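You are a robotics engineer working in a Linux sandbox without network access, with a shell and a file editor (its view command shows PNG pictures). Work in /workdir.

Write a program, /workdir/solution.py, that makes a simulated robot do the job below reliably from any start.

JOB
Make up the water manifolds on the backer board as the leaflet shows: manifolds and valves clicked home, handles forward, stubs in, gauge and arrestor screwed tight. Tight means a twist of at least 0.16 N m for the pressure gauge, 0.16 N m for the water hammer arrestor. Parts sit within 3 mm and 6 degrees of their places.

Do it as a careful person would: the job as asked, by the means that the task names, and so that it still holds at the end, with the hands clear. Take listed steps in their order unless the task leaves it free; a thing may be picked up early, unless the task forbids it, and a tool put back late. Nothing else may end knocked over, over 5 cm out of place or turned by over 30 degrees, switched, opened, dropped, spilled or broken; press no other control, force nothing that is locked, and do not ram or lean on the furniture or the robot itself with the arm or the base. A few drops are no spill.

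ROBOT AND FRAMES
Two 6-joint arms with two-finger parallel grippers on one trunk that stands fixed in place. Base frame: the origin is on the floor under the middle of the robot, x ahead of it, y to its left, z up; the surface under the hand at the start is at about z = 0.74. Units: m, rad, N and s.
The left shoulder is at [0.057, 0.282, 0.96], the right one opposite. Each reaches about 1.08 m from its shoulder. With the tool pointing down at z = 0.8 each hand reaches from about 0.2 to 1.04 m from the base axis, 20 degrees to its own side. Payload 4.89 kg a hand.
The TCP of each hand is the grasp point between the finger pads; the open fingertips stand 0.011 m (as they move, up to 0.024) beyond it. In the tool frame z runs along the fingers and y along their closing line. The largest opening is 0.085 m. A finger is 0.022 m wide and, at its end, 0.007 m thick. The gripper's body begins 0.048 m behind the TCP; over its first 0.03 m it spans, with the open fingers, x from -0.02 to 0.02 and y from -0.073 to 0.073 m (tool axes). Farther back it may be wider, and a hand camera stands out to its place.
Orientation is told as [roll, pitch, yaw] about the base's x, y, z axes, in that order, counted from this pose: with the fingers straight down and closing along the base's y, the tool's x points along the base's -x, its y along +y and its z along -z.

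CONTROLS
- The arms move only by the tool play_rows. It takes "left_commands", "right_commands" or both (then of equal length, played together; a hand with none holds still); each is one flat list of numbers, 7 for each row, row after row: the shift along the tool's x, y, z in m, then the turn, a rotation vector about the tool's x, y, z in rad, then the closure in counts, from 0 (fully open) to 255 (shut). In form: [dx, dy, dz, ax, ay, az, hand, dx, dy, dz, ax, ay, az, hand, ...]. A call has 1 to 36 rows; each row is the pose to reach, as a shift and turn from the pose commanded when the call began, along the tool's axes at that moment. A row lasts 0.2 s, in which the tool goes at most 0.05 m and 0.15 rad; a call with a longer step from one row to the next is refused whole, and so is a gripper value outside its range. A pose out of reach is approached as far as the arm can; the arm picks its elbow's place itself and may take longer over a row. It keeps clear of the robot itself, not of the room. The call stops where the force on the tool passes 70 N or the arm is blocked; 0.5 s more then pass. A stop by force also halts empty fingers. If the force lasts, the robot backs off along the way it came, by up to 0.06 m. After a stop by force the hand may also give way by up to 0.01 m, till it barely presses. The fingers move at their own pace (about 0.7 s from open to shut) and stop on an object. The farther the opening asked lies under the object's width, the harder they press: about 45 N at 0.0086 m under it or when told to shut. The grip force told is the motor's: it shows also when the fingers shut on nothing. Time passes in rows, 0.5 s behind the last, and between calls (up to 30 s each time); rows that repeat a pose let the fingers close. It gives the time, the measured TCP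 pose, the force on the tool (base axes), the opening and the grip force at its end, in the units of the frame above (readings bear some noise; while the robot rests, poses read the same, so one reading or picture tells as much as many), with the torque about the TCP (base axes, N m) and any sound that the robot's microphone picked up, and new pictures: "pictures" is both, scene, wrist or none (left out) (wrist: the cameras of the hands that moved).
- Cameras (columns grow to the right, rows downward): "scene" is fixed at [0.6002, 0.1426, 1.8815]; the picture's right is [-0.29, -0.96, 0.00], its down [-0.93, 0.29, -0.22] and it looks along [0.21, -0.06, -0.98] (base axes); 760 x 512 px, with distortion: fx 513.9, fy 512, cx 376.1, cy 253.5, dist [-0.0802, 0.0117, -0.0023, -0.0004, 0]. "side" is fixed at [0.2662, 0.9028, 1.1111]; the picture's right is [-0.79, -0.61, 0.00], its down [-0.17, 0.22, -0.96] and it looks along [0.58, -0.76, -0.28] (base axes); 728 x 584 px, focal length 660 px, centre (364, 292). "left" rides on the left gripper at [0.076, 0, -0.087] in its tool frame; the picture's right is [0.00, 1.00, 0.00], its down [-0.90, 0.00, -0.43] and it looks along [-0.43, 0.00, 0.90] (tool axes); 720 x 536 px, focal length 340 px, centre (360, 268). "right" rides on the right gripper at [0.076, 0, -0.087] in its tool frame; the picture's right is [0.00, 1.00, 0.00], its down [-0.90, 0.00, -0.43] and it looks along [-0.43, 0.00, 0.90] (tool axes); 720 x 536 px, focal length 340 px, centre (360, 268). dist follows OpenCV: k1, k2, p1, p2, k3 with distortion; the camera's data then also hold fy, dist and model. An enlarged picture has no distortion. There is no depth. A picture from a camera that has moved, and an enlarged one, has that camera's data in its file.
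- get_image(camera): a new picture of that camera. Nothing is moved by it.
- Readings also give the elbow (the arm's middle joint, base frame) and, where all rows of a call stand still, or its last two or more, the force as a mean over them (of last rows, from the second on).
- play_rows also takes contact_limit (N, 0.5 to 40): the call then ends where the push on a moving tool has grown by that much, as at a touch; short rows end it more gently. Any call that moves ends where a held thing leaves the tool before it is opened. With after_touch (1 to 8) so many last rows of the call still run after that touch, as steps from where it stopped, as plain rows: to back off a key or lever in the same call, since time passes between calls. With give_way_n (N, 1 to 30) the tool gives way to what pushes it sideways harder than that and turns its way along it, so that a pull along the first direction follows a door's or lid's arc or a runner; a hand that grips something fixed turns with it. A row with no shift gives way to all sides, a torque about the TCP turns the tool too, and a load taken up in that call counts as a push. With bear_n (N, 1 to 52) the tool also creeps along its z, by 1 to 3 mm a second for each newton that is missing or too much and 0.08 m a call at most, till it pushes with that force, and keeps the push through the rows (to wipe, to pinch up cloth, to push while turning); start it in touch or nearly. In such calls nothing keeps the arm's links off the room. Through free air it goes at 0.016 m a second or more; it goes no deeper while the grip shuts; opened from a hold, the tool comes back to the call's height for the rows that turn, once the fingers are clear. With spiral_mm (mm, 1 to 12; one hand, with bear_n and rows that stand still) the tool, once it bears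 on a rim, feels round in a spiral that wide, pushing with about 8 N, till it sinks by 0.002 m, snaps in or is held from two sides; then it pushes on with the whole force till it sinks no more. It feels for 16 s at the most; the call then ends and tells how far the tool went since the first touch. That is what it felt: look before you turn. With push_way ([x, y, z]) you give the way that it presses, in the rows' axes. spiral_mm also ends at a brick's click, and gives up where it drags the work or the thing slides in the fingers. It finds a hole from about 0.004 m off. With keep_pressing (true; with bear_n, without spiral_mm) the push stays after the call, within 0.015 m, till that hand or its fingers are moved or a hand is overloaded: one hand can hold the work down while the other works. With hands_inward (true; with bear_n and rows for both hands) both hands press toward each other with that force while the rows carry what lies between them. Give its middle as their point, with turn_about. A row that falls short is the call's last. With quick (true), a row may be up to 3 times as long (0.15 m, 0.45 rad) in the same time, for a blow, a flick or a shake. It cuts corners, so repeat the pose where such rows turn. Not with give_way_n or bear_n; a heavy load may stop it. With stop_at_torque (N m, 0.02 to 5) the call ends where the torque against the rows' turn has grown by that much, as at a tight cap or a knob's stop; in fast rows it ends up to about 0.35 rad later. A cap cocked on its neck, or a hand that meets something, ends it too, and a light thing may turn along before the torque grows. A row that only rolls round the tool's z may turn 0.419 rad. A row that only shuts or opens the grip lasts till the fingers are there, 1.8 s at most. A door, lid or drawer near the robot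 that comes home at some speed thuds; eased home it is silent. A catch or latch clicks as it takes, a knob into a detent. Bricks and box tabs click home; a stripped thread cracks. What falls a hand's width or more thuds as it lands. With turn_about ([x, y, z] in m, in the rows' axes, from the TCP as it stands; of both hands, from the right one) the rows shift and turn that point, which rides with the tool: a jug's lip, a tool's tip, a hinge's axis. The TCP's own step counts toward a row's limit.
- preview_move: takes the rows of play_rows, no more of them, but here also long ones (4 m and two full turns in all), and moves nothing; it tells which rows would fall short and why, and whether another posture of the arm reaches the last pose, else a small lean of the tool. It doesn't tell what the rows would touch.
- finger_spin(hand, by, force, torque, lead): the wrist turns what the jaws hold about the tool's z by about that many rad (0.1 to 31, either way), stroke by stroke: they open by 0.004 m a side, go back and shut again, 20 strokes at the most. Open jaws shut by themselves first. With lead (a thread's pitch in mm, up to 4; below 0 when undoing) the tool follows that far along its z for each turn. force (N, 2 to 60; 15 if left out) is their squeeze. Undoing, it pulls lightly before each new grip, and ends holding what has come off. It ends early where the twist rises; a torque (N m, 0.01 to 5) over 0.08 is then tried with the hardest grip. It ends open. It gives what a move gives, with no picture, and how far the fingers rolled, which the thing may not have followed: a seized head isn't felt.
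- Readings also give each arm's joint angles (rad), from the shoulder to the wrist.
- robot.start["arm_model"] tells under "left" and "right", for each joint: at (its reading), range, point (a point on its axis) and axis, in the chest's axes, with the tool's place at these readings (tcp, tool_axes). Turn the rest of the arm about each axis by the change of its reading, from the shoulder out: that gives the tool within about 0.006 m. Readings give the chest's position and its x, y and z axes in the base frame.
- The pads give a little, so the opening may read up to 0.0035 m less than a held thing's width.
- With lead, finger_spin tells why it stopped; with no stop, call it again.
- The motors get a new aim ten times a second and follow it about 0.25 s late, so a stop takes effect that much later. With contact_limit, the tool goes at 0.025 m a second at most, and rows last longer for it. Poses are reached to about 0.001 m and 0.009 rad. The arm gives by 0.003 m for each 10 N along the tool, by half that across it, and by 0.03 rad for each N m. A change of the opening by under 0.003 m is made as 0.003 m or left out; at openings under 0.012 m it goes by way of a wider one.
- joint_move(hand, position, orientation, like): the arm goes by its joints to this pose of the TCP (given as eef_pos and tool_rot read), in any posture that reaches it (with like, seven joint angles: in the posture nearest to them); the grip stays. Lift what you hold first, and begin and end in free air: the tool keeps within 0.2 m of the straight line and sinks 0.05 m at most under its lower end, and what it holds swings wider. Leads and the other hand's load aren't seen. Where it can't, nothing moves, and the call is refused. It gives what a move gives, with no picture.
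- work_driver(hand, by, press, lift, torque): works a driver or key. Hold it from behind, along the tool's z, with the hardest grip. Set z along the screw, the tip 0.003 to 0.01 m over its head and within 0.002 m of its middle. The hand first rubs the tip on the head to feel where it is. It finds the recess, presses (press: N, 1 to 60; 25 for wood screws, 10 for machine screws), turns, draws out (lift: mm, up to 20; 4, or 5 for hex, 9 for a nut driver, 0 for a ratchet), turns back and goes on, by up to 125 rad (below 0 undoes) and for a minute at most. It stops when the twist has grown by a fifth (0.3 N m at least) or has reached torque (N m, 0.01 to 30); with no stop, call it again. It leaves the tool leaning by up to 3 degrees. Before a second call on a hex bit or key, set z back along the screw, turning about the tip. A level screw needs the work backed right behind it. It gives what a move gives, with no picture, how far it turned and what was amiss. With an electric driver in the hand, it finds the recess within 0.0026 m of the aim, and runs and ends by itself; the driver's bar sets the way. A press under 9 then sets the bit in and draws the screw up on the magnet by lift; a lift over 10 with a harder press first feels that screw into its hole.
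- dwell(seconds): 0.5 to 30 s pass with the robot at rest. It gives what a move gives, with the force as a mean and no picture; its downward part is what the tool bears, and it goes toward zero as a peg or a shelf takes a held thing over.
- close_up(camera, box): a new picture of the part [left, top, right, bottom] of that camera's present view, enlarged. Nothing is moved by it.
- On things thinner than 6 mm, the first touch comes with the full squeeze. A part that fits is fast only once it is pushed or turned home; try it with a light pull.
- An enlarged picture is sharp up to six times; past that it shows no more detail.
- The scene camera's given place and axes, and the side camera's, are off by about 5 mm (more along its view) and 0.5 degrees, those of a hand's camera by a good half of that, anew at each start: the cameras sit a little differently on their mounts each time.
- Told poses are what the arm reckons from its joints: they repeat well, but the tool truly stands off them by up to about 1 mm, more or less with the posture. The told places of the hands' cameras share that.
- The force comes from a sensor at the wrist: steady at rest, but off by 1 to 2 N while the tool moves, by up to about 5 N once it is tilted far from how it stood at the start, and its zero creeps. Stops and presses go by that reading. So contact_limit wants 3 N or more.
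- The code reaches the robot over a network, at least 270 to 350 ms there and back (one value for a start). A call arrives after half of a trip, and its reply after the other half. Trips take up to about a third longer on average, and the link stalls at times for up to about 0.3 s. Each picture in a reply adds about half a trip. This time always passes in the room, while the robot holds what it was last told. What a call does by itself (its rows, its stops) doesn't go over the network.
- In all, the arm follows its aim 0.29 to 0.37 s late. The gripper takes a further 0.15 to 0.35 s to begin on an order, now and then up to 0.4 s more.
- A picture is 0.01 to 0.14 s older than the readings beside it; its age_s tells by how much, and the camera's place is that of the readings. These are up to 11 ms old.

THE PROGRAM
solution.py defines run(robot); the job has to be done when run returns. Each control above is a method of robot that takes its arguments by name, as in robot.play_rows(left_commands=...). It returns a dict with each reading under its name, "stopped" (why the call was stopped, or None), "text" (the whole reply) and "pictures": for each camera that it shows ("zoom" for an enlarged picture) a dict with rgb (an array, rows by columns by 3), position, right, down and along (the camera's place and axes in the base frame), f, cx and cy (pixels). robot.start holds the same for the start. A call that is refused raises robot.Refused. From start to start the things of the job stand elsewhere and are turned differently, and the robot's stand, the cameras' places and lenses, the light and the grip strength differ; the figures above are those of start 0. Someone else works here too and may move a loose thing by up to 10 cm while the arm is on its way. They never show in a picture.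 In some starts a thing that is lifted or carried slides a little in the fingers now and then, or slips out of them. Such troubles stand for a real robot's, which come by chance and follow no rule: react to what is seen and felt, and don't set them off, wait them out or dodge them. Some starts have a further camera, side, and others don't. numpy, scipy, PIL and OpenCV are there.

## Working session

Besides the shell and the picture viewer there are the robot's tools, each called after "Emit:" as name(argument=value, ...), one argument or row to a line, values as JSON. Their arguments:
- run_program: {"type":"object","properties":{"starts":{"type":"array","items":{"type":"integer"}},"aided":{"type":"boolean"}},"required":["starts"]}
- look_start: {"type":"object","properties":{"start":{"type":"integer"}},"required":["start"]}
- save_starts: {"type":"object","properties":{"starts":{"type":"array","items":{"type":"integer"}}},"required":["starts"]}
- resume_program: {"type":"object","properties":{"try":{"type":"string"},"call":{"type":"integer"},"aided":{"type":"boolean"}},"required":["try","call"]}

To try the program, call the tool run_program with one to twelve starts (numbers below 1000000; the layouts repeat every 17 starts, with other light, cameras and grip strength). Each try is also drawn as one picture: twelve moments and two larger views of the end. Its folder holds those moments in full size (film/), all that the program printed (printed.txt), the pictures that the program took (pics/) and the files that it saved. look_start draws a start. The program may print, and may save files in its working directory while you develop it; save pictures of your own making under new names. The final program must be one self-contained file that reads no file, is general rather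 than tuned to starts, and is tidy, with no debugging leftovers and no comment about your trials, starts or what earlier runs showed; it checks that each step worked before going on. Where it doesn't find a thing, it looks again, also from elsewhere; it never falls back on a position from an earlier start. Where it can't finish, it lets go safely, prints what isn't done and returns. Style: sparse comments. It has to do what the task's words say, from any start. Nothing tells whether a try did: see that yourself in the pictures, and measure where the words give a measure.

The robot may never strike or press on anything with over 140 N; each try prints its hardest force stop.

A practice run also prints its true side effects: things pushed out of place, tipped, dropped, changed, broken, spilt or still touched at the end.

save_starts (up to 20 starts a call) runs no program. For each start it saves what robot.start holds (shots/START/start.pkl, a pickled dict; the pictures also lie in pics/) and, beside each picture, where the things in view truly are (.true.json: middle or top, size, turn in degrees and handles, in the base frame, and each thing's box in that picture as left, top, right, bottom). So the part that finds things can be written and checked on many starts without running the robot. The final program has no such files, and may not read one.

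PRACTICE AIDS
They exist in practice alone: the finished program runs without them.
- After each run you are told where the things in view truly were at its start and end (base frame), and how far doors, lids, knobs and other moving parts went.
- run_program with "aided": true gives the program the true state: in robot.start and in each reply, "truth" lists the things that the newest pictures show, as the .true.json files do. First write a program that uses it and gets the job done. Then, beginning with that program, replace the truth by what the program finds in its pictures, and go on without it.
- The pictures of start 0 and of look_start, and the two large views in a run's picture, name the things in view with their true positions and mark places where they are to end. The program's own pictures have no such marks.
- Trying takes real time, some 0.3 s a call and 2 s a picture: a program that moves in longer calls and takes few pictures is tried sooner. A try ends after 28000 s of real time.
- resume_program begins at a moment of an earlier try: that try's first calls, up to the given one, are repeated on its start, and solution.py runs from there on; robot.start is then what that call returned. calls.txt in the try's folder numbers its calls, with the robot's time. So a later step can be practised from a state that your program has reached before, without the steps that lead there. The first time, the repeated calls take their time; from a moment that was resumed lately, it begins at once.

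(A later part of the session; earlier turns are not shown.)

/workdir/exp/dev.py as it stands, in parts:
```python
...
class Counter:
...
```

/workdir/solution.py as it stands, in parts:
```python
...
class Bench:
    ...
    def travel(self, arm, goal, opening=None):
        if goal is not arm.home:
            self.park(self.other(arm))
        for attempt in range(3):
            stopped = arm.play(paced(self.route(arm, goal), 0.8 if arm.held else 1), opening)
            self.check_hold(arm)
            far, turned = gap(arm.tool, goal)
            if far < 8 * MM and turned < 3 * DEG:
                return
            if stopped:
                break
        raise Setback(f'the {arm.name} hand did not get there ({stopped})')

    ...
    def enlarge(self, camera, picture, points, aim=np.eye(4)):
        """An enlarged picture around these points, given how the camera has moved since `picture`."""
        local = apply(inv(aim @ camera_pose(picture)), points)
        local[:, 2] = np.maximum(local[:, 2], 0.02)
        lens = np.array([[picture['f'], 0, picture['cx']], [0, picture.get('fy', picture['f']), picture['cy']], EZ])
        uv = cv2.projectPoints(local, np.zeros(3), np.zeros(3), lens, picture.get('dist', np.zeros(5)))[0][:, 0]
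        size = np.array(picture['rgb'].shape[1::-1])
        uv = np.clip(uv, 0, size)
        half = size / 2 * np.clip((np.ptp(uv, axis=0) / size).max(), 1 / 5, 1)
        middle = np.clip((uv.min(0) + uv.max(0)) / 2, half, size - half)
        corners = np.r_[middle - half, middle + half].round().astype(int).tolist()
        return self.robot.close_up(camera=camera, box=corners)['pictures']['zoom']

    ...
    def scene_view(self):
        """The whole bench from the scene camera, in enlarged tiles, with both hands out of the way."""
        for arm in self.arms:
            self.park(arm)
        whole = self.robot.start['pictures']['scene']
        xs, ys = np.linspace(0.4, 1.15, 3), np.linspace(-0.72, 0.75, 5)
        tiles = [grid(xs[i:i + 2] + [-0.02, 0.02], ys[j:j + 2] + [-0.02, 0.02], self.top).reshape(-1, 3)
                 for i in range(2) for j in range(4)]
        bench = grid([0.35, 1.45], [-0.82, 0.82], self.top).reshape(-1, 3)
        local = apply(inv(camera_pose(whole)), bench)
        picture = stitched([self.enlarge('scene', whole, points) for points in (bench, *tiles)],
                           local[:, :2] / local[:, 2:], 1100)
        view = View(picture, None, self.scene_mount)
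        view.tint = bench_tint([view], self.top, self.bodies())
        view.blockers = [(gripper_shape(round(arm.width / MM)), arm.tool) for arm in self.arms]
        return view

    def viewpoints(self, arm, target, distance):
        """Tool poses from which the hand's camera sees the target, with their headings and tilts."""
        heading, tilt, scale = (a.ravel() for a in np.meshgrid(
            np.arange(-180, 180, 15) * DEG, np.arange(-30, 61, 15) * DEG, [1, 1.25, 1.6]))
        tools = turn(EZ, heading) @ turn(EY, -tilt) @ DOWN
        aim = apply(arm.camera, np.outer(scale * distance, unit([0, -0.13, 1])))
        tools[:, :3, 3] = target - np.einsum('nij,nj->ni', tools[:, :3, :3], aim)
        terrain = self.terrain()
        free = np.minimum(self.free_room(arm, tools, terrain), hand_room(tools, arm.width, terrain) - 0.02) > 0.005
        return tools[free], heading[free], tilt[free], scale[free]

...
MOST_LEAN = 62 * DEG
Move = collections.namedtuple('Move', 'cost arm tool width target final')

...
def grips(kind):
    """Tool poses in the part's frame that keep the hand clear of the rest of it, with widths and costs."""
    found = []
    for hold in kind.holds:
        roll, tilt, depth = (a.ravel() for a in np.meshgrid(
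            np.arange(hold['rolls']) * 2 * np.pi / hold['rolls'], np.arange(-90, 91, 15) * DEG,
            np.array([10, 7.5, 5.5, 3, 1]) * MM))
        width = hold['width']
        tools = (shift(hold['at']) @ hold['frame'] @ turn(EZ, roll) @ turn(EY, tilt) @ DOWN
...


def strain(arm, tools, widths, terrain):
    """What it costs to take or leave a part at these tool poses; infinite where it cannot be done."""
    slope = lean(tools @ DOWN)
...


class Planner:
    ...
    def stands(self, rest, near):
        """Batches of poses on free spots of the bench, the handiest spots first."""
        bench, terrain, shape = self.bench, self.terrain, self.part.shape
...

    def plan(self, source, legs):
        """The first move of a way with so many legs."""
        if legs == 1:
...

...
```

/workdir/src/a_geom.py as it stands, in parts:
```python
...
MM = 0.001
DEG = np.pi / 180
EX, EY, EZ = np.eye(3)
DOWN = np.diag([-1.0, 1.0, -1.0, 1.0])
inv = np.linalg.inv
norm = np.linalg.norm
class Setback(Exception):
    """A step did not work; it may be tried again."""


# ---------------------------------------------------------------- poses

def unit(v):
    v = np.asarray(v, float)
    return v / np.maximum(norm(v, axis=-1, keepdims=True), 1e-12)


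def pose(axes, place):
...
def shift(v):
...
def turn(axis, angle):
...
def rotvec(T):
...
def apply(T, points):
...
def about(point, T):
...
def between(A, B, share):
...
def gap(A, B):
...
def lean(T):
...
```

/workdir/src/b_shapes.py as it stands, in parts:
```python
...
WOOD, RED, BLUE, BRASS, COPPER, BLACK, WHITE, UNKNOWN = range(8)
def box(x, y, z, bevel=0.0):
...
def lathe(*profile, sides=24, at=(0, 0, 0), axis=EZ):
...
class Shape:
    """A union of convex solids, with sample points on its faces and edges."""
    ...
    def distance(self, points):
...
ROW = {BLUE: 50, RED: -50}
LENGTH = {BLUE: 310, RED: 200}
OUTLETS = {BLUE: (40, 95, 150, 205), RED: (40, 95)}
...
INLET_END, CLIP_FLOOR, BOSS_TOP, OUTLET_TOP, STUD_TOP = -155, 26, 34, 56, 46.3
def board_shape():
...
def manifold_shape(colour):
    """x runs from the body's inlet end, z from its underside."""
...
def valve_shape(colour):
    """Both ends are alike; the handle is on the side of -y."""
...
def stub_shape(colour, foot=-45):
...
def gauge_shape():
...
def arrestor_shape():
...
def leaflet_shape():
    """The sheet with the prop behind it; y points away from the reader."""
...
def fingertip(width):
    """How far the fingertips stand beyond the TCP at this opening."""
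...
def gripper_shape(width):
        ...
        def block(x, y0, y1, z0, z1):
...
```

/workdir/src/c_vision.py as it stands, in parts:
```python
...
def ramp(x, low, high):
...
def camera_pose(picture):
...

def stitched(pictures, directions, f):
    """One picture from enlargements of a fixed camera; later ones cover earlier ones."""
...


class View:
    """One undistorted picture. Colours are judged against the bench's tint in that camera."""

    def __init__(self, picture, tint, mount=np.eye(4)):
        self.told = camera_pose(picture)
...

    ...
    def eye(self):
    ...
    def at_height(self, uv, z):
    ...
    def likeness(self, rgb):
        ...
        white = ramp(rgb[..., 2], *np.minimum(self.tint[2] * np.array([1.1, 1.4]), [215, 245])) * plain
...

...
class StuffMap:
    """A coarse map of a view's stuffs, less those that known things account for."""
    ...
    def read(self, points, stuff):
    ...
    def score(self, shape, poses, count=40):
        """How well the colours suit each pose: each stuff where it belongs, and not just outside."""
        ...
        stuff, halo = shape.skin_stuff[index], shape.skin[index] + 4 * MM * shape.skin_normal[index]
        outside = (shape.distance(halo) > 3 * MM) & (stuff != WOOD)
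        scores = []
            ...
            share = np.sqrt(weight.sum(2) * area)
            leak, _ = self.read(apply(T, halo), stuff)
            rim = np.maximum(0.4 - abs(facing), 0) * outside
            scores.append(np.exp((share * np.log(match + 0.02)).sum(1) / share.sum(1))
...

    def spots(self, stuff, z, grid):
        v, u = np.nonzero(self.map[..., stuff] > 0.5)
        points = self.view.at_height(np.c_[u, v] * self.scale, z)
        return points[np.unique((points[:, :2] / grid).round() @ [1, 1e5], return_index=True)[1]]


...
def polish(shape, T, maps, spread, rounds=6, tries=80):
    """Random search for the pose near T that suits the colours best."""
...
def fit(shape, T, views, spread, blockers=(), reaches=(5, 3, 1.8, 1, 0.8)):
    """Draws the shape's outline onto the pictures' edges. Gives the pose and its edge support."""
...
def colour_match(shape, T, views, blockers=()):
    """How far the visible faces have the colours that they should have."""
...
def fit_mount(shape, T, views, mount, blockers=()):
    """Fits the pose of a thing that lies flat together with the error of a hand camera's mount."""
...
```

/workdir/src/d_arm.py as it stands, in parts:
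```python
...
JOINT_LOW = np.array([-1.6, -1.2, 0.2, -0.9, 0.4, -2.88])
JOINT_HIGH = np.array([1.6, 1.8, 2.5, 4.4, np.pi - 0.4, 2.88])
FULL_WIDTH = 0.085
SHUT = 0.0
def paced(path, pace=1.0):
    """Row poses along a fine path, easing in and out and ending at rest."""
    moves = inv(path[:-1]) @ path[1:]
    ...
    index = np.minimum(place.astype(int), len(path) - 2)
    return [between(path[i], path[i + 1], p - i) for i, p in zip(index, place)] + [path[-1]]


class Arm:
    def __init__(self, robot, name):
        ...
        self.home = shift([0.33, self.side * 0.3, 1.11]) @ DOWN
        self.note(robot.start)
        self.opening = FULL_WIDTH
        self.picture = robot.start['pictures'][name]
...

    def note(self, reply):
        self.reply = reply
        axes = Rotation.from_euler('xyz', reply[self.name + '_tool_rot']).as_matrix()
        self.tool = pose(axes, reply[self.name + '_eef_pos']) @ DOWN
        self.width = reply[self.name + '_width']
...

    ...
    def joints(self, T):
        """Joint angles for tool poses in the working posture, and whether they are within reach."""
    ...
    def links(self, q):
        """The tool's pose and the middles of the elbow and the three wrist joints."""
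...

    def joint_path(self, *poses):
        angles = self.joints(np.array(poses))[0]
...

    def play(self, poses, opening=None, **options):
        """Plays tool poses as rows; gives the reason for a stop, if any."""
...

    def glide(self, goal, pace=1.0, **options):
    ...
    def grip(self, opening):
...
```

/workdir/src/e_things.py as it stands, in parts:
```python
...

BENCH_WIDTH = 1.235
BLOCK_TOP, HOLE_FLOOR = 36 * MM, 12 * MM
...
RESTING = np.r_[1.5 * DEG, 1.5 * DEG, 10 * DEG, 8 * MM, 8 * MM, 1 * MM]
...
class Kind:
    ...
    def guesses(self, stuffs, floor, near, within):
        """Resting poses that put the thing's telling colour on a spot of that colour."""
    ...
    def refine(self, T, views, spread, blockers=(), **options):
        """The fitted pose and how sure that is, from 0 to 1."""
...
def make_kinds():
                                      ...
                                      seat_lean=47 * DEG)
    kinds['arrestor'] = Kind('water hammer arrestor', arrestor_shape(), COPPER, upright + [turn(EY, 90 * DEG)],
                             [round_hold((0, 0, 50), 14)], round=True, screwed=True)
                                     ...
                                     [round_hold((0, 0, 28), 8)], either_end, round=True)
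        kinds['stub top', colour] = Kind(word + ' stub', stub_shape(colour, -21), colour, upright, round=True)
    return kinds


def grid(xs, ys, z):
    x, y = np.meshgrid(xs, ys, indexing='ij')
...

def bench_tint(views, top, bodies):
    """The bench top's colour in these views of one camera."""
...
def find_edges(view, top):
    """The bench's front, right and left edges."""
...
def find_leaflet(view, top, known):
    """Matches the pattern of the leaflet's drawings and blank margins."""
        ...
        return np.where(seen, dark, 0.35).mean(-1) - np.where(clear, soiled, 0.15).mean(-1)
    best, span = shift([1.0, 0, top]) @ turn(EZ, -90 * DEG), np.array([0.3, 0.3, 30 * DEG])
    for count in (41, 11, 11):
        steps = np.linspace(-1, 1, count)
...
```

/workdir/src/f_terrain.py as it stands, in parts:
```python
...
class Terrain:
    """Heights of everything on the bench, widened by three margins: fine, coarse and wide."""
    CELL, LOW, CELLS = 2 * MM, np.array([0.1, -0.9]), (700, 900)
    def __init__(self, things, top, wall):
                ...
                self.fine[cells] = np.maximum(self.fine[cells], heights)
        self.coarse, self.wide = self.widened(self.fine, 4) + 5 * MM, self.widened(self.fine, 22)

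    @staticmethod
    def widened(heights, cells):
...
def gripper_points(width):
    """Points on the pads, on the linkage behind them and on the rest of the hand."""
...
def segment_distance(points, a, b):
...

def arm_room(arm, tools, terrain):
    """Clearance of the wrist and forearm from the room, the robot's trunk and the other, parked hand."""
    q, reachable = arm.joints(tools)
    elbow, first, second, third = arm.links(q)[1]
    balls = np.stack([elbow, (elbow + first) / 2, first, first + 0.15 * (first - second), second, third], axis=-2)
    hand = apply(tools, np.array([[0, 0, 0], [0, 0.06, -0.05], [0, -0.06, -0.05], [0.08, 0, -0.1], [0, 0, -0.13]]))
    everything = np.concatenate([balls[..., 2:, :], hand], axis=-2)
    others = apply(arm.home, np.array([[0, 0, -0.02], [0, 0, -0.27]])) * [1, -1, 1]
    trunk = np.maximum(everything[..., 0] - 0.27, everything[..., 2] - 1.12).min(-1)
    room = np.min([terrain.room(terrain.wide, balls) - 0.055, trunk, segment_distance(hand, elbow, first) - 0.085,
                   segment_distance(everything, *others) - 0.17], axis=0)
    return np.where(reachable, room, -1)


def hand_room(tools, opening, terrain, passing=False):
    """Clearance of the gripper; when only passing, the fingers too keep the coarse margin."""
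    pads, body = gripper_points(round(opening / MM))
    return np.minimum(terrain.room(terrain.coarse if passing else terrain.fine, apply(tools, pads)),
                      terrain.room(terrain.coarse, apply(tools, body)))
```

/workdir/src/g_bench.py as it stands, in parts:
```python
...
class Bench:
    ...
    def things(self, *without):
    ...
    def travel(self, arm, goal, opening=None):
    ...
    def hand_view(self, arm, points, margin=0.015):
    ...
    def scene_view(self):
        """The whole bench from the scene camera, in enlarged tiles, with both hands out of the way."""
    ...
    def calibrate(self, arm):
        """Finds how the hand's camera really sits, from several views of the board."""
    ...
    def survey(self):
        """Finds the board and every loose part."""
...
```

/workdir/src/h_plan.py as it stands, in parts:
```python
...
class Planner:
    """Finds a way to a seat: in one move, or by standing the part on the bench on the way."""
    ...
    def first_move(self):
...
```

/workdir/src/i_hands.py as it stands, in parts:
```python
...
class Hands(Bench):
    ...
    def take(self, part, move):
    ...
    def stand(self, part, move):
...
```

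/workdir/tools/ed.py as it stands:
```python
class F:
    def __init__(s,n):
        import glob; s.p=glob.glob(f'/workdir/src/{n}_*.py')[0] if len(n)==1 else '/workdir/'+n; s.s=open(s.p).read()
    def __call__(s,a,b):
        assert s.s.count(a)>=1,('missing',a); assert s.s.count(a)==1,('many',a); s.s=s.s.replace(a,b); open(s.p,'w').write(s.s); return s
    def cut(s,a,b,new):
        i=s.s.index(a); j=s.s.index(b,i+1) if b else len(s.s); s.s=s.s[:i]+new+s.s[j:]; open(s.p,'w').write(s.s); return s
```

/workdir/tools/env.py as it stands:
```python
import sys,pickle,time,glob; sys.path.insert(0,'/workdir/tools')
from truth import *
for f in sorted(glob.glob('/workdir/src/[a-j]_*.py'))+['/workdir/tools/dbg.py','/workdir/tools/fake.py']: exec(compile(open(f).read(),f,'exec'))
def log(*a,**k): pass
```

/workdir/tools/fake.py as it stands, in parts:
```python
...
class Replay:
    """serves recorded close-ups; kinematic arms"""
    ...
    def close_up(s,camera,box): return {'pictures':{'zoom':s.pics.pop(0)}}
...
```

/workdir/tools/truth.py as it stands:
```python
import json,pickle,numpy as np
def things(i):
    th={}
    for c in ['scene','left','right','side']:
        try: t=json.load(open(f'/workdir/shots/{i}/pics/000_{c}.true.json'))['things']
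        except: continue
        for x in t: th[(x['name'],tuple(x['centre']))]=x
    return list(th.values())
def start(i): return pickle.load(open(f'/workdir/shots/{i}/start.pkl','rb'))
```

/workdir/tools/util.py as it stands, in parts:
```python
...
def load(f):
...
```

View /workdir/tmp/a.png

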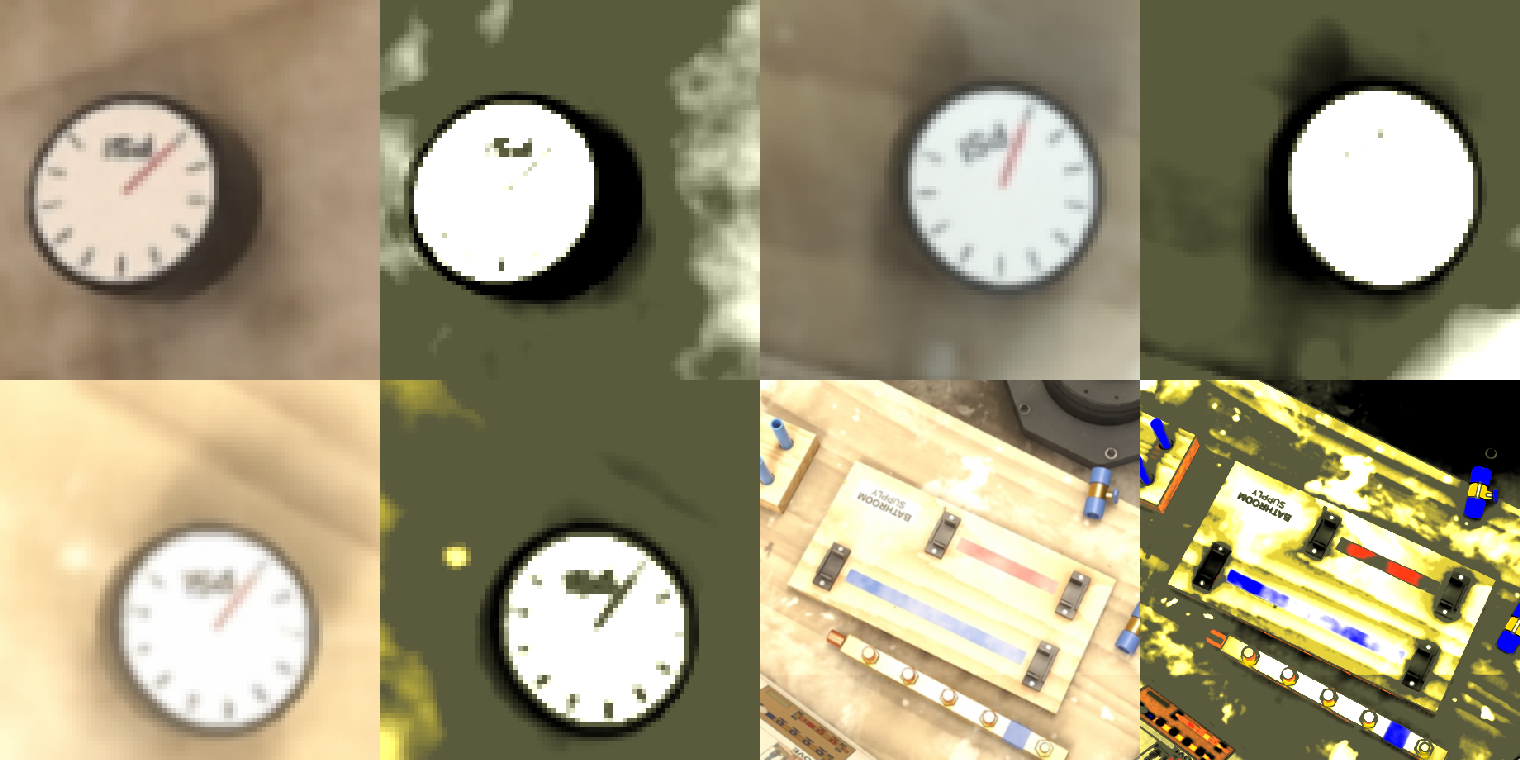

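```bash
cd /workdir; cat > exp/e10.py <<'E'

def run(robot):
    b=Hands(Counter(robot))
    b.survey(); arm=b.arms[0]; T0=b.board.T; T=b.calibrate(arm); log(T[:3,3]*1e3,arm.mount[:3,3]*1e3,rotvec(arm.mount)/DEG)
    d=T@inv(T0); d=shift((T[:3,3]-T0[:3,3])*[1,1,0])@about(T0[:3,3],turn(EZ,rotvec(d)[2]))
    for t in b.things(): t.T=d@t.T
    b.arms[1].joints=lambda T:(np.zeros(T.shape[:-2]+(6,)),np.zeros(T.shape[:-2],bool))
    part=b.parts[4]
    m=Planner(b,part,shift([.75,.25,.95])).first_move(); b.take(part,m); b.stand(part,m)
    for a in range(0,91,6):
        tool=max((part.T@t for t in part.kind.twins),key=lambda U:U[2,2])@shift((11+23.8)*MM*EZ)
        cands=[tool@turn(EZ,(s*a+90)*DEG)@DOWN for s in (1,)]
        if a==0: b.travel(arm,cands[0]@shift(-.05*EZ),.042)
        arm.glide(cands[0]); y0=part.T
        arm.grip(SHUT); w=arm.width; arm.grip(.04)
        v=b.hand_view(arm,apply(part.T,part.shape.corners)); part.T,s=part.kind.refine(part.T,[v],RESTING)
        log(a,w*1e3,s,rotvec(part.T@inv(y0))[2]/DEG)
E
./mk exp/e10.py
cat > tmp/t10.py <<'E'
exec(open('tools/env.py').read())
def tiles(run,s):
    L=pickle.load(open(f'runs/{run}_start{s}/log.pkl','rb'))
    return [l[3] for l in L if l[0]=='tile'] if run=='004' else [p[1] for p in L['pics']]
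for run,s in (('004',0),('006',8)):
    b=Bench(Replay(start(s),tiles(run,s))); v=b.scene_view(); k=b.kinds['gauge']
    g=np.array([t for t in things(s) if t['name']=='pressure gauge'][0]['centre'])
    st=StuffMap(v,np.array([.8,0,.74]),(),1*MM); P=k.guesses(st,.74,np.array([.8,0,.74]),.9); sc=st.score(k.shape,P,60); d=norm(P[:,:2,3]-g[:2],axis=1)
    print(len(P),sc[d<.02].max(),np.sort(sc)[::-1][[0,5,20,100]],st.score(k.shape,P,12)[d<.02].max())
    T=P[np.where(d<.02,sc,0).argmax()]; print(k.refine(T,[v],RESTING)[1],fit(k.shape,T,[v],RESTING)[1],[P[i,:2,3] for i in np.argsort(-sc)[:30:5]])
E
python tmp/t10.py
```

```text
46100 0.35964897196228246 [0.41 0.37 0.35 0.31] 0.30979249599343733
0.9471501384341752 0.963302752293578 [array([1.33, 0.13]), array([1.32, 0.15]), array([1.32, 0.58]), array([0.89, 0.56]), array([1.33, 0.09]), array([1.32, 0.12])]
41635 0.3853821699586096 [0.39 0.33 0.3  0.26] 0.3368572164915415
0.8056418860966732 0.7604166666666666 [array([0.88, 0.35]), array([0.88, 0.35]), array([0.77, 0.6 ]), array([0.63, 0.62]), array([0.88, 0.35]), array([1.18, 0.07])]
```

Emit:
run_program(
  starts=[5],
)

```text
start 5: the program crashed; ended at 63 s after 29 calls; force stops 0; side effects: none; picture: runs/014_start5/film.png
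truly, at the start (base frame, m): backer board middle [0.696, 0.043, 0.76], turned -90.0 degrees; pipe stub middle [0.574, -0.227, 0.797], turned 165.0 degrees; pipe stub middle [0.612, -0.294, 0.797], turned 165.0 degrees; pipe stub middle [0.546, -0.333, 0.797], turned 165.0 degrees; pipe stub middle [0.626, -0.241, 0.797], turned 165.0 degrees; pipe stub middle [0.56, -0.28, 0.797], turned 165.0 degrees; pipe stub middle [0.598, -0.347, 0.797], turned 165.0 degrees; cold manifold middle [0.831, 0.079, 0.768], turned 87.0 degrees; cold shutoff valve middle [0.682, 0.487, 0.755], turned -15.0 degrees; cold shutoff valve middle [0.646, 0.365, 0.755], turned 136.0 degrees; cold shutoff valve middle [0.547, 0.134, 0.755], turned 102.0 degrees; cold shutoff valve middle [0.544, 0.265, 0.755], turned 155.0 degrees; pressure gauge middle [0.914, 0.089, 0.761], turned -175.0 degrees; hot manifold middle [0.999, -0.341, 0.753], turned 41.0 degrees; hot shutoff valve middle [0.782, 0.325, 0.755], turned -40.0 degrees; hot shutoff valve middle [0.916, 0.222, 0.755], turned 176.0 degrees
truly, at the end (base frame, m): backer board middle [0.696, 0.043, 0.76], turned -90.0 degrees; pipe stub middle [0.574, -0.227, 0.797], turned 165.0 degrees; pipe stub middle [0.612, -0.294, 0.797], turned 165.0 degrees; pipe stub middle [0.546, -0.333, 0.797], turned 165.0 degrees; pipe stub middle [0.626, -0.241, 0.797], turned 165.0 degrees; pipe stub middle [0.56, -0.28, 0.797], turned 165.0 degrees; pipe stub middle [0.598, -0.347, 0.797], turned 165.0 degrees; cold manifold middle [0.831, 0.079, 0.768], turned 87.0 degrees; cold shutoff valve middle [0.682, 0.487, 0.755], turned -15.0 degrees; cold shutoff valve middle [0.646, 0.365, 0.755], turned 136.0 degrees; cold shutoff valve middle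 [0.547, 0.134, 0.755], turned 102.0 degrees; cold shutoff valve middle [0.763, 0.472, 0.755], turned -78.0 degrees; pressure gauge middle [0.914, 0.089, 0.761], turned -175.0 degrees; hot manifold middle [0.999, -0.341, 0.753], turned 41.0 degrees; hot shutoff valve middle [0.782, 0.325, 0.755], turned -40.0 degrees; hot shutoff valve middle [0.916, 0.222, 0.755], turned 176.0 degrees
42 [696.67  44.4  740.56] [ 1.65 -0.85 -0.23] [ 0.01 -0.12  0.4 ] 
48 sight cold valve 0.9245 [-1.07 -2.2   0.08] 0.741 [1]
52 down None (0.0006354 0.003899) [ 0.7 -1.5  1.2] 
55 grip 0.026 0.027 [ 0.71 -1.33  1.48] 
57 lift 0.026 [-0.4 -1.9  0.1] 
   > play_rows ['stopped in row 23 (left hand): the held thing left the tool; the commanded pose is now the measured one']
Traceback (most recent call last):
  File "solution.py", line 1383, in run
    m=Planner(b,part,shift([.75,.25,.95])).first_move(); b.take(part,m); b.stand(part,m)
                                                                         ~~~~~~~^^^^^^^^
  File "solution.py", line 1298, in stand
    self.travel(arm, shift(25 * MM * EZ) @ move.target @ inv(arm.in_hand))
    ~~~~~~~~~~~^^^^^^^^^^^^^^^^^^^^^^^^^^^^^^^^^^^^^^^^^^^^^^^^^^^^^^^^^^^
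  File "solution.py", line 992, in travel
    self.check_hold(arm)
    ~~~~~~~~~~~~~~~^^^^^
  File "solution.py", line 1004, in check_hold
    raise Setback(f'the {part.name} slipped out')
<run_path>.Setback: the cold valve slipped out
```

```bash
cd /workdir; ls runs/014_start5/film | tr '\n' ' '; tail -4 runs/014_start5/calls.txt; python tools/mont.py tmp/a.png 3 0.7 $(ls runs/014_start5/film/* | tail -6)
```

```text
00_0s.png 01_6s.png 02_6s.png 03_26s.png 04_33s.png 05_42s.png 06_42s.png 07_48s.png 08_54s.png 09_63s.png 10_63s.png 11_63s.png 26 54.3 s play_rows
27 55.4 s play_rows
28 57.4 s play_rows
29 62.8 s play_rows
```

View /workdir/tmp/a.png

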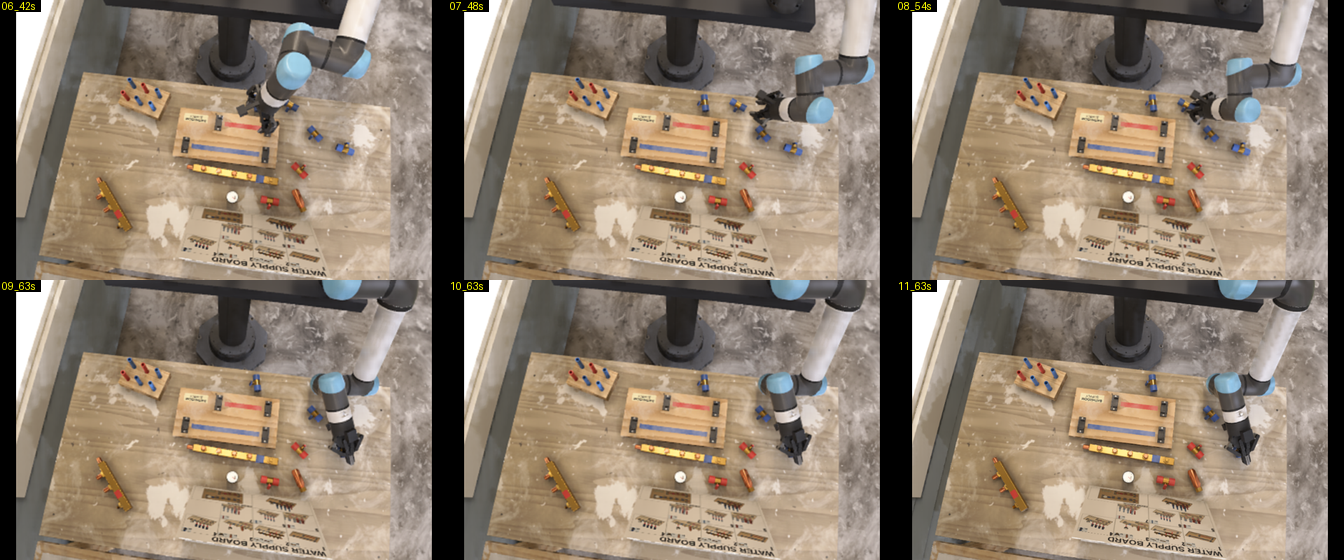

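```bash
cd /workdir; python - <<'E'
exec(open('/workdir/tools/ed.py').read())
# ---- vision
c=F('c')
c('''        return np.stack([plain - black, red, blue, np.maximum(brass, 0.55 * glare), np.maximum(copper, 0.5 * red),
                         black, white, np.zeros_like(red)], axis=-1)''','''        red, blue, brass, copper = np.maximum([red, blue, brass, np.maximum(copper, 0.5 * red)], 0.5 * glare)
        return np.stack([plain - black, red, blue, brass, copper, black, white, np.zeros_like(red)], axis=-1)''')
c("            leak, _ = self.read(apply(T, halo), stuff)\n","            leak = ramp(self.read(apply(T, halo), stuff)[0], 0.5, 1)\n")
c("outside = (shape.distance(halo) > 3 * MM) & (stuff != WOOD)","outside = (shape.distance(halo) > 3 * MM) & (stuff != WOOD) & (stuff != BLACK)")
c('''    def spots(self, stuff, z, grid):
        v, u = np.nonzero(self.map[..., stuff] > 0.5)
        points = self.view.at_height(np.c_[u, v] * self.scale, z)
        return points[np.unique((points[:, :2] / grid).round() @ [1, 1e5], return_index=True)[1]]''','''    def spots(self, stuff, z, pitch, area):
        v, u = np.nonzero(self.map[..., stuff] > 0.55)
        points = self.view.at_height(np.c_[u, v] * self.scale, z)
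        points = points[((points[:, :2] > area[0]) & (points[:, :2] < area[1])).all(1)]
        return points[np.unique((points[:, :2] / pitch).round() @ [1, 1e5], return_index=True)[1]]''')
c("    def __init__(self, picture, tint, mount=np.eye(4)):","    def __init__(self, picture, tint, mount):")
# ---- arm
d=F('d')
d('''    return [between(path[i], path[i + 1], p - i) for i, p in zip(index, place)] + [path[-1]]''','''    return [between(path[i], path[i + 1], p - i) for i, p in zip(index, place)]''')
d("easing in and out and ending at rest.","easing in and out.")
d("        self.note(robot.start)\n","        self.heard = ''\n        self.note(robot.start)\n")
d("        self.reply = reply\n","        self.reply = reply\n        self.heard += str(reply.get('heard', ''))\n")
d.cut("    def joint_path(self","    def play(self",'''    def path(self, start, end, straight):
        """Tool poses from start to end, turning as the joints would."""
        a, b = self.joints(np.array([start, end]))[0]
        count = int(abs(b - a).sum() / 0.03) + 2
        tools = self.links(np.linspace(a, b, count))[0]
        if straight:
            tools[:, :3, 3] = np.linspace(start[:3, 3], end[:3, 3], count)
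        tools[0], tools[-1] = start, end
        return tools

''')
d.cut("    def play(self",None,'''    def call(self, control, **arguments):
        """Runs one control; gives the reason for a stop, if any."""
        try:
            self.note(control(**arguments))
        except self.robot.Refused as refusal:
            raise Setback(f'a move was refused: {refusal}')
        return self.reply['stopped']

    def play(self, poses, opening=None, **options):
        if opening is not None:
            self.opening = opening
        closure = int(np.clip(round(255 * (1 - self.opening / FULL_WIDTH)), 0, 255))
        start = self.tool
        for k in range(0, len(poses), 36):
            steps = inv(start) @ np.array(poses[k:k + 36])
            rows = np.c_[steps[:, :3, 3], rotvec(steps), np.full(len(steps), closure)]
            stopped = self.call(self.robot.play_rows, **{self.name + '_commands': rows.ravel().tolist()}, **options)
            if self.held and self.width < 5 * MM:
                part, self.held = self.held, None
                part.T = self.tool @ self.in_hand
                raise Lost(part, 'slipped out')
            if stopped:
                return stopped
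            start = start @ steps[-1]

    def glide(self, goal, pace=1.0, **options):
        return self.play(paced(between(self.tool, goal, np.linspace(0, 1, 9)), pace) + [goal], **options)

    def creep(self, offset):
        """Moves slowly until it touches something."""
        count = int(norm(offset) / (1.3 * MM)) + 1
        return self.play(shift(np.outer(np.arange(1, count + 1) / count, offset)) @ self.tool, contact_limit=4)

    def bear(self, force, rows=10, **options):
        way = -self.tool[2, :3]
        self.play([self.tool] * rows, bear_n=force, push_way=way.tolist(), **options)

    def unload(self, idle):
        """Takes back the push that the arm still has on the work."""
        for _ in range(4):
            push, along = self.force - idle, self.tool[:3, 2]
            if norm(push) < 4.5:
                break
            self.play([shift(0.16 * MM * (push + (push @ along) * along)) @ self.tool] * 2)

    def grip(self, opening):
        self.play([self.tool], opening)
        self.play([self.tool])


''')
F('a')('''    """A step did not work; it may be tried again."""
''','''    """A step did not work; it may be tried again."""


class Lost(Setback):
    """A thing is not where it should be."""

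    def __init__(self, thing, how='is not where it was'):
        super().__init__(f'the {thing.name} {how}')
        self.thing = thing
''')
# ---- things
e=F('e')
e.cut("BENCH_WIDTH = 1.235","def grid(",'''BENCH_WIDTH, BLOCK_TOP = 1.235, 36 * MM
HOLES = np.array([(x, y, 0) for x in (-55, 0, 55) for y in (-27.5, 27.5)]) * MM
UPRIGHT, LYING = np.eye(4), turn(EY, 90 * DEG)
RESTING = np.r_[1.5 * DEG, 1.5 * DEG, 10 * DEG, 8 * MM, 8 * MM, 1 * MM]
ANYHOW = np.r_[[10 * DEG] * 3, [8 * MM] * 3]
FOUND, SURE = 0.52, 0.72
Hold = collections.namedtuple('Hold', 'at width cost frame rolls', defaults=(0, UPRIGHT, 24))


class Kind:
    """A sort of thing: its shape, how it lies as a rule and after a fall, and where it can be gripped."""

    def __init__(self, name, shape, stuff, rests=(UPRIGHT,), falls=(), holds=(), sort=None):
        self.name, self.shape, self.stuff, self.holds, self.sort = name, shape, stuff, holds, sort
        self.round = sort in ('screw', 'stub')
        self.twins = (UPRIGHT, turn(EY, np.pi)) if sort in ('valve', 'stub') else (UPRIGHT,)
        self.rests, self.falls = ([self.rested(R) for R in poses] for poses in (rests, falls))

    def rested(self, T):
        """The same attitude, resting on the plane z = 0 over the origin."""
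        T = pose(T[:3, :3], np.zeros(3)) @ shift(-self.shape.middle)
        return shift(-apply(T, self.shape.corners)[:, 2].min() * EZ) @ T

    def nearest(self, T, like):
        """Of the poses that come to the same as T, the one most like the given one."""
        T = max((T @ twin for twin in self.twins), key=lambda U: np.sum(U[:3, :3] * like[:3, :3]))
        R = inv(T) @ like
        return T @ turn(EZ, self.round * np.arctan2(R[1, 0] - R[0, 1], R[0, 0] + R[1, 1]))

    def guesses(self, stuffs, rest, floor, area):
        """Resting poses that put the thing's telling colour on a spot of that colour."""
        shape = self.shape
        yaws = np.arange(0, 2 * np.pi, np.clip(7 * MM / shape.radius, 3 * DEG, 15 * DEG))
        pitch = max(7 * MM, shape.radius / 20)
        if self.round and abs(rest[2, 2]) > 0.99:
            yaws, pitch = yaws[:1], 2.5 * MM
        own = apply(rest, shape.skin[shape.skin_stuff == self.stuff])
        own = own[own[:, 2] > own[:, 2].max() - 12 * MM]
        anchor = own[norm(own - own.mean(0), axis=1).argmin()]
        spots = stuffs.spots(self.stuff, floor + anchor[2], pitch, area)
        return (shift(spots)[:, None] @ turn(EZ, yaws) @ shift(-anchor) @ rest).reshape(-1, 4, 4)

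    def search(self, view, floor, area, count=1, known=(), terrain=None):
        """Up to `count` things of this kind as (pose, sureness). With a terrain they may have fallen on it."""
        shape = self.shape
        stuffs = StuffMap(view, np.r_[np.mean(area, axis=0), floor], known, np.clip(shape.radius / 30, 1 * MM, 3 * MM))
        ways = itertools.product(self.rests + self.falls * bool(terrain), np.arange(4 if terrain else 1) * 17.5 * MM)
        poses = []
        for rest, height in ways:
            batch = self.guesses(stuffs, rest, floor + height, area)
            if terrain and len(batch):
                room = terrain.room(terrain.fine, apply(batch, shape.skin[:40]))
                batch = batch[(room < 10 * MM) & ((room > -12 * MM) | (height == 0))]
            if len(batch) > 3000:
                batch = batch[np.argsort(-stuffs.score(shape, batch, 12))[:max(3000, len(batch) // 20)]]
            poses.append(batch)
        poses = np.concatenate(poses)
        return self.best(poses, view, stuffs, count, known, bool(terrain)) if len(poses) else []

    def best(self, poses, view, stuffs, count, known, fallen):
        shape, found = self.shape, []
        scores, middles = stuffs.score(shape, poses, 60), apply(poses, shape.middle)
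        spread = np.r_[np.array([fallen, fallen, 1]) * 5 * MM / shape.radius, 4 * MM, 4 * MM, 0]
        for tries in range(count + 8):
            if scores.max() < 0.1 or sum(sure > SURE for _, sure in found) >= count and tries > count:
                break
            here, tried = norm((middles - middles[scores.argmax()])[:, :2], axis=1) < 30 * MM, []
            while len(tried) < 4 and (scores * here).max() > 0.05:
                T = poses[(scores * here).argmax()]
                alike = np.max([np.einsum('nij,ij->n', poses[:, :3, :3], (T @ twin)[:3, :3]) for twin in self.twins], 0)
                scores[here & (alike > 2.3)] = 0
                T = polish(shape, T, [stuffs], spread, 4, 50)[0]
                tried.append(self.refine(T, [view], ANYHOW if fallen else RESTING, known))
            scores[here] = 0
            T, sure = max(tried, key=lambda pair: pair[1])
            rivals = [pair for pair in found if norm(apply(T, shape.middle) - apply(pair[0], shape.middle)) < 0.025]
            if sure > max([FOUND] + [other for _, other in rivals]):
                found = [pair for pair in found if not any(pair is rival for rival in rivals)] + [(T, sure)]
        return sorted(found, key=lambda pair: -pair[1])[:count]

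    def refine(self, T, views, spread, blockers=()):
        """The fitted pose and how sure that is, from 0 to 1."""
        starts = turn(EZ, np.arange(3 if self.sort == 'screw' else 1) * 20 * DEG)
        T, support = max((fit(self.shape, T @ R, views, spread, blockers) for R in starts), key=lambda pair: pair[1])
        return T, np.sqrt(support * colour_match(self.shape, T, views, blockers))

    def relocate(self, T, views, spread, blockers=()):
        """Like refine, but reaches farther where the first fit is poor."""
        best = self.refine(T, views, spread, blockers)
        if best[1] < SURE + 0.1:
            maps = [StuffMap(view, apply(T, self.shape.middle), blockers) for view in views]
            reach = np.r_[np.minimum(spread[:3], 7 * MM / self.shape.radius), spread[3:]]
            other = self.refine(polish(self.shape, T, maps, reach)[0], views, spread, blockers)
            best = other if other[1] > best[1] + 0.02 else best
        return best


class Thing:
    def __init__(self, kind):
        self.kind, self.shape, self.name = kind, kind.shape, kind.name
        self.T = self.place = self.columns = None

    @property
    def middle(self):
        return apply(self.T, self.shape.middle)

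    @property
    def body(self):
        return self.shape, self.T


def make_kinds():
    """All kinds, the easiest to recognise first."""
    colours, sides = ((BLUE, 'cold'), (RED, 'hot')), turn(EX, np.array([-90, 90]) * DEG)
    kinds = {'board': Kind('backer board', board_shape(), BLUE),
             'leaflet': Kind('leaflet', leaflet_shape(), WOOD),
             'block': Kind('stub block', Shape([(box((-86, 86), (-56, 56), (0, 36)), WOOD)], 8), WOOD)}
    for colour, word in colours:
        middle = LENGTH[colour] / 2 - 5
        holds = [Hold((middle + x, 0, 15), 26, abs(x) / 50, rolls=2) for x in (0, -25, 25)]
        holds += [Hold((middle + x, 0, 13), 26, 0.5, side, 2) for side in sides for x in (-28, 28)]
        kinds['manifold', colour] = Kind(word + ' manifold', manifold_shape(colour), colour, [UPRIGHT, *sides],
                                         holds=holds + [Hold((middle, 0, 47), 16, 1.5)], sort='manifold')
    for colour, word in colours:
        rolled = LYING @ turn(EZ, np.array([-8, -35, -62, -90]) * DEG)
        kinds['valve', colour] = Kind(word + ' valve', valve_shape(colour), colour, [UPRIGHT, rolled[0]], rolled[1:],
                                      [Hold((0, 0, 21), 26.5)], 'valve')
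    kinds['arrestor'] = Kind('water hammer arrestor', arrestor_shape(), COPPER, [UPRIGHT, LYING], [DOWN],
                             [Hold((0, 0, 50), 28)], 'screw')
    kinds['gauge'] = Kind('pressure gauge', gauge_shape(), WHITE, holds=[Hold((0, 0, 32), 43)], sort='screw')
    kinds['fallen gauge'] = Kind('pressure gauge', gauge_shape(), BRASS, [LYING, DOWN], [turn(EY, 62 * DEG)],
                                 sort='screw')
    for colour, word in colours:
        kinds['stub', colour] = Kind(word + ' stub', stub_shape(colour), colour, [UPRIGHT, LYING],
                                     holds=[Hold((0, 0, 28), 16)], sort='stub')
        kinds['stub top', colour] = Kind(word + ' stub', stub_shape(colour, -21), colour, sort='stub')
    return kinds


''')
e('''    best, span = shift([1.0, 0, top])''','''
    best, span = shift([1.0, 0, top])''')
# ---- terrain
f=F('f')
f('''widened by three margins: fine, coarse and wide."""''','''with growing margins: fine, coarse, ample and wide."""''')
f('''        self.coarse, self.wide = self.widened(self.fine, 4) + 5 * MM, self.widened(self.fine, 22)
''','''        self.coarse, self.ample = self.widened(self.fine, 4) + 5 * MM, self.widened(self.fine, 9) + 16 * MM
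        self.wide = self.widened(self.fine, 22)
''')
f.cut("def arm_room(",None,'''def arm_room(arm, tools, terrain):
    """Clearance of wrist and forearm from the room, the trunk and the other, parked hand; and what is in reach."""
    q, reachable = arm.joints(tools)
    elbow, first, second, third = arm.links(q)[1]
    balls = np.stack([elbow, (elbow + first) / 2, first, first + 0.15 * (first - second), second, third], axis=-2)
    hand = apply(tools, np.array([[0, 0, 0], [0, 0.06, -0.05], [0, -0.06, -0.05], [0.08, 0, -0.1], [0, 0, -0.13]]))
    everything = np.concatenate([balls[..., 2:, :], hand], axis=-2)
    others = apply(arm.home, np.array([[0, 0, -0.02], [0, 0, -0.27]])) * [1, -1, 1]
    trunk = np.maximum(everything[..., 0] - 0.29, everything[..., 2] - 1.12).min(-1)
    return np.min([terrain.room(terrain.wide, balls) - 0.055, trunk, segment_distance(hand, elbow, first) - 0.085,
                   segment_distance(everything, *others) - 0.17], axis=0), reachable


def hand_room(tools, opening, terrain):
    """Clearance of the gripper at work, with the fingers allowed close to things."""
    pads, body = gripper_points(round(opening / MM))
    return np.minimum(terrain.room(terrain.fine, apply(tools, pads)), terrain.room(terrain.coarse, apply(tools, body)))


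''')
E
cat > src/g_bench.py <<'E'
# ---------------------------------------------------------------- what is where, and getting about

DETOURS = ((0, 0), (0.03, 0), (0.06, 0), (0.1, 0.02), (0.04, 0.1), (0.15, 0.08), (0.1, 0.2), (0.25, 0.25))


class Bench:
    def __init__(self, robot):
        self.robot, self.top = robot, 0.74
        self.arms = [Arm(robot, 'left'), Arm(robot, 'right')]
        self.kinds = make_kinds()
        self.board, self.leaflet, self.block = (Thing(self.kinds[key]) for key in ('board', 'leaflet', 'block'))
        keys = [('manifold', BLUE), ('manifold', RED), 'arrestor', 'gauge']
        keys += [(sort, colour) for sort in ('valve', 'stub') for colour in (BLUE, RED) for _ in OUTLETS[colour]]
        self.parts = [Thing(self.kinds[key]) for key in keys]
        self.front, self.right, self.left = 0.4, -0.7, 0.7
        self.tints, self.scene_mount, self.bad_spots = {}, np.eye(4), []

    def things(self, *without):
        held = [arm.held for arm in self.arms]
        return [thing for thing in (self.board, self.leaflet, self.block, *self.parts)
                if thing.T is not None and thing not in without and thing not in held]

    def loose(self):
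        return [part for part in self.parts if part.place is None]

    def bodies(self, *without):
        return [thing.body for thing in self.things(*without)]

    def terrain(self, *without):
        return Terrain(self.things(*without), self.top, self.right - 0.055)

    def levelled(self, T):
        return shift([T[0, 3], T[1, 3], self.top]) @ turn(EZ, np.arctan2(T[1, 0], T[0, 0]))

    def move_board(self, T):
        self.board.T = self.levelled(T)
        for part in self.parts:
            if part.place is not None:
                part.T = self.board.T @ part.place

    def free_room(self, arm, tools, terrain, heights, width):
        """Clearance of the arm and of what it carries, which stays over the bench; and what is in reach."""
        points = np.vstack(gripper_points(round(width / MM)))
        room, reachable = arm_room(arm, tools, terrain)
        if arm.held:
            shape = arm.held.shape
            points = np.vstack([points, apply(arm.in_hand, np.vstack([shape.skin[:250], shape.corners[::5]]))])
            room = np.minimum(room, tools[:, 0, 3] - self.front - 0.04)
        return np.minimum(room, terrain.room(heights, apply(tools, points))), reachable

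    def route(self, arm, goal, width):
        """The legs of a free way to the goal, as low and as direct as may be."""
        terrain, ends = self.terrain(), np.array([arm.tool, goal])

        def detour(T, up, back):
            for more in (0, 0.02, 0.05, 0.1):
                via = shift(up * EZ - (back + more * (up > 0)) * unit((T[:3, 3] - arm.base) * [1, 1, 0])) @ T
                if arm.joints(via)[1] or not up:
                    break
            return via

        @functools.cache
        def leg(a, b, margin):
            heights = getattr(terrain, margin)
            least = np.minimum(self.free_room(arm, ends, terrain, heights, width)[0] - 1.5 * MM, 0)
            for straight in (True, False):
                path = arm.path(vias[a], vias[b], straight)
                near = norm(path[:, None, :3, 3] - ends[:, :3, 3], axis=2)
                room, reachable = self.free_room(arm, path, terrain, heights, width)
                if (room >= ((near < 0.045) * least).min(1)).all() and (reachable | (near < 0.02).any(1)).all():
                    return [path]
            return None

        vias = {(k, way): detour(ends[k], *way) for k in (0, 1) for way in DETOURS}
        for margin in ('ample', 'coarse'):
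            for one, two in sorted(itertools.product(DETOURS, repeat=2), key=np.sum):
                stops = list(dict.fromkeys([(0, DETOURS[0]), (0, one), (1, two), (1, DETOURS[0])]))
                if all(leg(a, b, margin) for a, b in zip(stops, stops[1:])):
                    return [leg(a, b, margin)[0] for a, b in zip(stops, stops[1:])]
        raise Setback(f'there is no free way for the {arm.name} hand')

    def travel(self, arm, goal, opening=None):
        if goal is not arm.home:
            self.park(self.arms[arm is self.arms[0]])
        for _ in range(3):
            legs = self.route(arm, goal, max(arm.width, opening or 0))
            stopped = arm.play([row for path in legs for row in paced(path, 0.7 if arm.held else 1)] + [goal], opening)
            far, turned = gap(arm.tool, goal)
            if stopped or far < 8 * MM and turned < 3 * DEG:
                break
        if far > 8 * MM or turned > 3 * DEG:
            raise Setback(f'the {arm.name} hand did not get there ({stopped})')

    def park(self, arm):
        if gap(arm.tool, arm.home)[0] > 0.02:
            self.travel(arm, arm.home)


# ---------------------------------------------------------------- looking

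class Lookout(Bench):
    def enlarge(self, camera, picture, points, aim=np.eye(4)):
        """An enlarged picture around these points, given how the camera has moved since `picture`."""
        local = apply(inv(aim @ camera_pose(picture)), points)
        local[:, 2] = np.maximum(local[:, 2], 0.02)
        lens = np.array([[picture['f'], 0, picture['cx']], [0, picture.get('fy', picture['f']), picture['cy']], EZ])
        uv = cv2.projectPoints(local, np.zeros(3), np.zeros(3), lens, picture.get('dist', np.zeros(5)))[0][:, 0]
        size = np.array(picture['rgb'].shape[1::-1])
        uv = np.clip(uv, 0, size)
        half = size / 2 * np.clip((np.ptp(uv, axis=0) / size).max(), 1 / 5, 1)
        middle = np.clip((uv.min(0) + uv.max(0)) / 2, half, size - half)
        corners = np.r_[middle - half, middle + half].round().astype(int).tolist()
        return self.robot.close_up(camera=camera, box=corners)['pictures']['zoom']

    def hand_view(self, arm, points, margin=0.015):
        points = (np.asarray(points)[:, None] + margin * np.vstack([np.eye(3), -np.eye(3)])).reshape(-1, 3)
        picture = self.enlarge(arm.name, arm.picture, points, arm.tool @ arm.camera @ inv(camera_pose(arm.picture)))
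        view = View(picture, self.tints.get(arm.name), arm.mount)
        arm.camera_places.append(inv(arm.tool) @ view.told)
        arm.tool = view.told @ inv(arm.told_camera)
        view.blockers = [(gripper_shape(round(arm.width / MM)), arm.tool)]
        if view.tint is None:
            view.tint = bench_tint([view], self.top, self.bodies())
        return view

    def scene_view(self):
        """The whole bench from the scene camera, in enlarged tiles, with both hands out of the way."""
        for arm in self.arms:
            self.park(arm)
        whole = self.robot.start['pictures']['scene']
        xs, ys = np.linspace(0.4, 1.15, 3), np.linspace(-0.72, 0.75, 5)
        tiles = [grid(xs[i:i + 2] + [-0.02, 0.02], ys[j:j + 2] + [-0.02, 0.02], self.top).reshape(-1, 3)
                 for i in range(2) for j in range(4)]
        bench = grid([0.35, 1.45], [-0.82, 0.82], self.top).reshape(-1, 3)
        local = apply(inv(camera_pose(whole)), bench)
        picture = stitched([self.enlarge('scene', whole, points) for points in (bench, *tiles)],
                           local[:, :2] / local[:, 2:], 1100)
        view = View(picture, None, self.scene_mount)
        view.tint = bench_tint([view], self.top, self.bodies())
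        view.blockers = [(gripper_shape(round(arm.width / MM)), arm.tool) for arm in self.arms]
        return view

    def go_and_look(self, arm, target, distance, heading=0, tilt=0):
        """Brings the hand's camera to look at a point; heading and tilt are wishes, counted from the arm's own."""
        headings, tilts, scales = (a.ravel() for a in np.meshgrid(
            np.arange(-180, 180, 15) * DEG, np.arange(-30, 61, 15) * DEG, [1, 1.25, 1.6]))
        tools = turn(EZ, headings) @ turn(EY, -tilts) @ DOWN
        aim = apply(arm.camera, np.outer(scales * distance, unit([0, -0.13, 1])))
        tools[:, :3, 3] = target - np.einsum('nij,nj->ni', tools[:, :3, :3], aim)
        terrain = self.terrain()
        room, reachable = self.free_room(arm, tools, terrain, terrain.ample, FULL_WIDTH)
        off = np.angle(np.exp(1j * (headings - np.arctan2(*(target - arm.base)[1::-1]) + arm.side * heading)))
        cost = np.where(reachable & (room > 0.01), abs(off) + abs(tilts - tilt) + scales, np.inf)
        if cost.min() == np.inf:
            raise Setback(f'the {arm.name} hand finds no place to look from')
        self.travel(arm, tools[cost.argmin()], FULL_WIDTH)

    def calibrate(self, arm):
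        """Finds how the hand's camera really sits, from several views of the board. Gives the board's pose."""
        board, views = self.board, []
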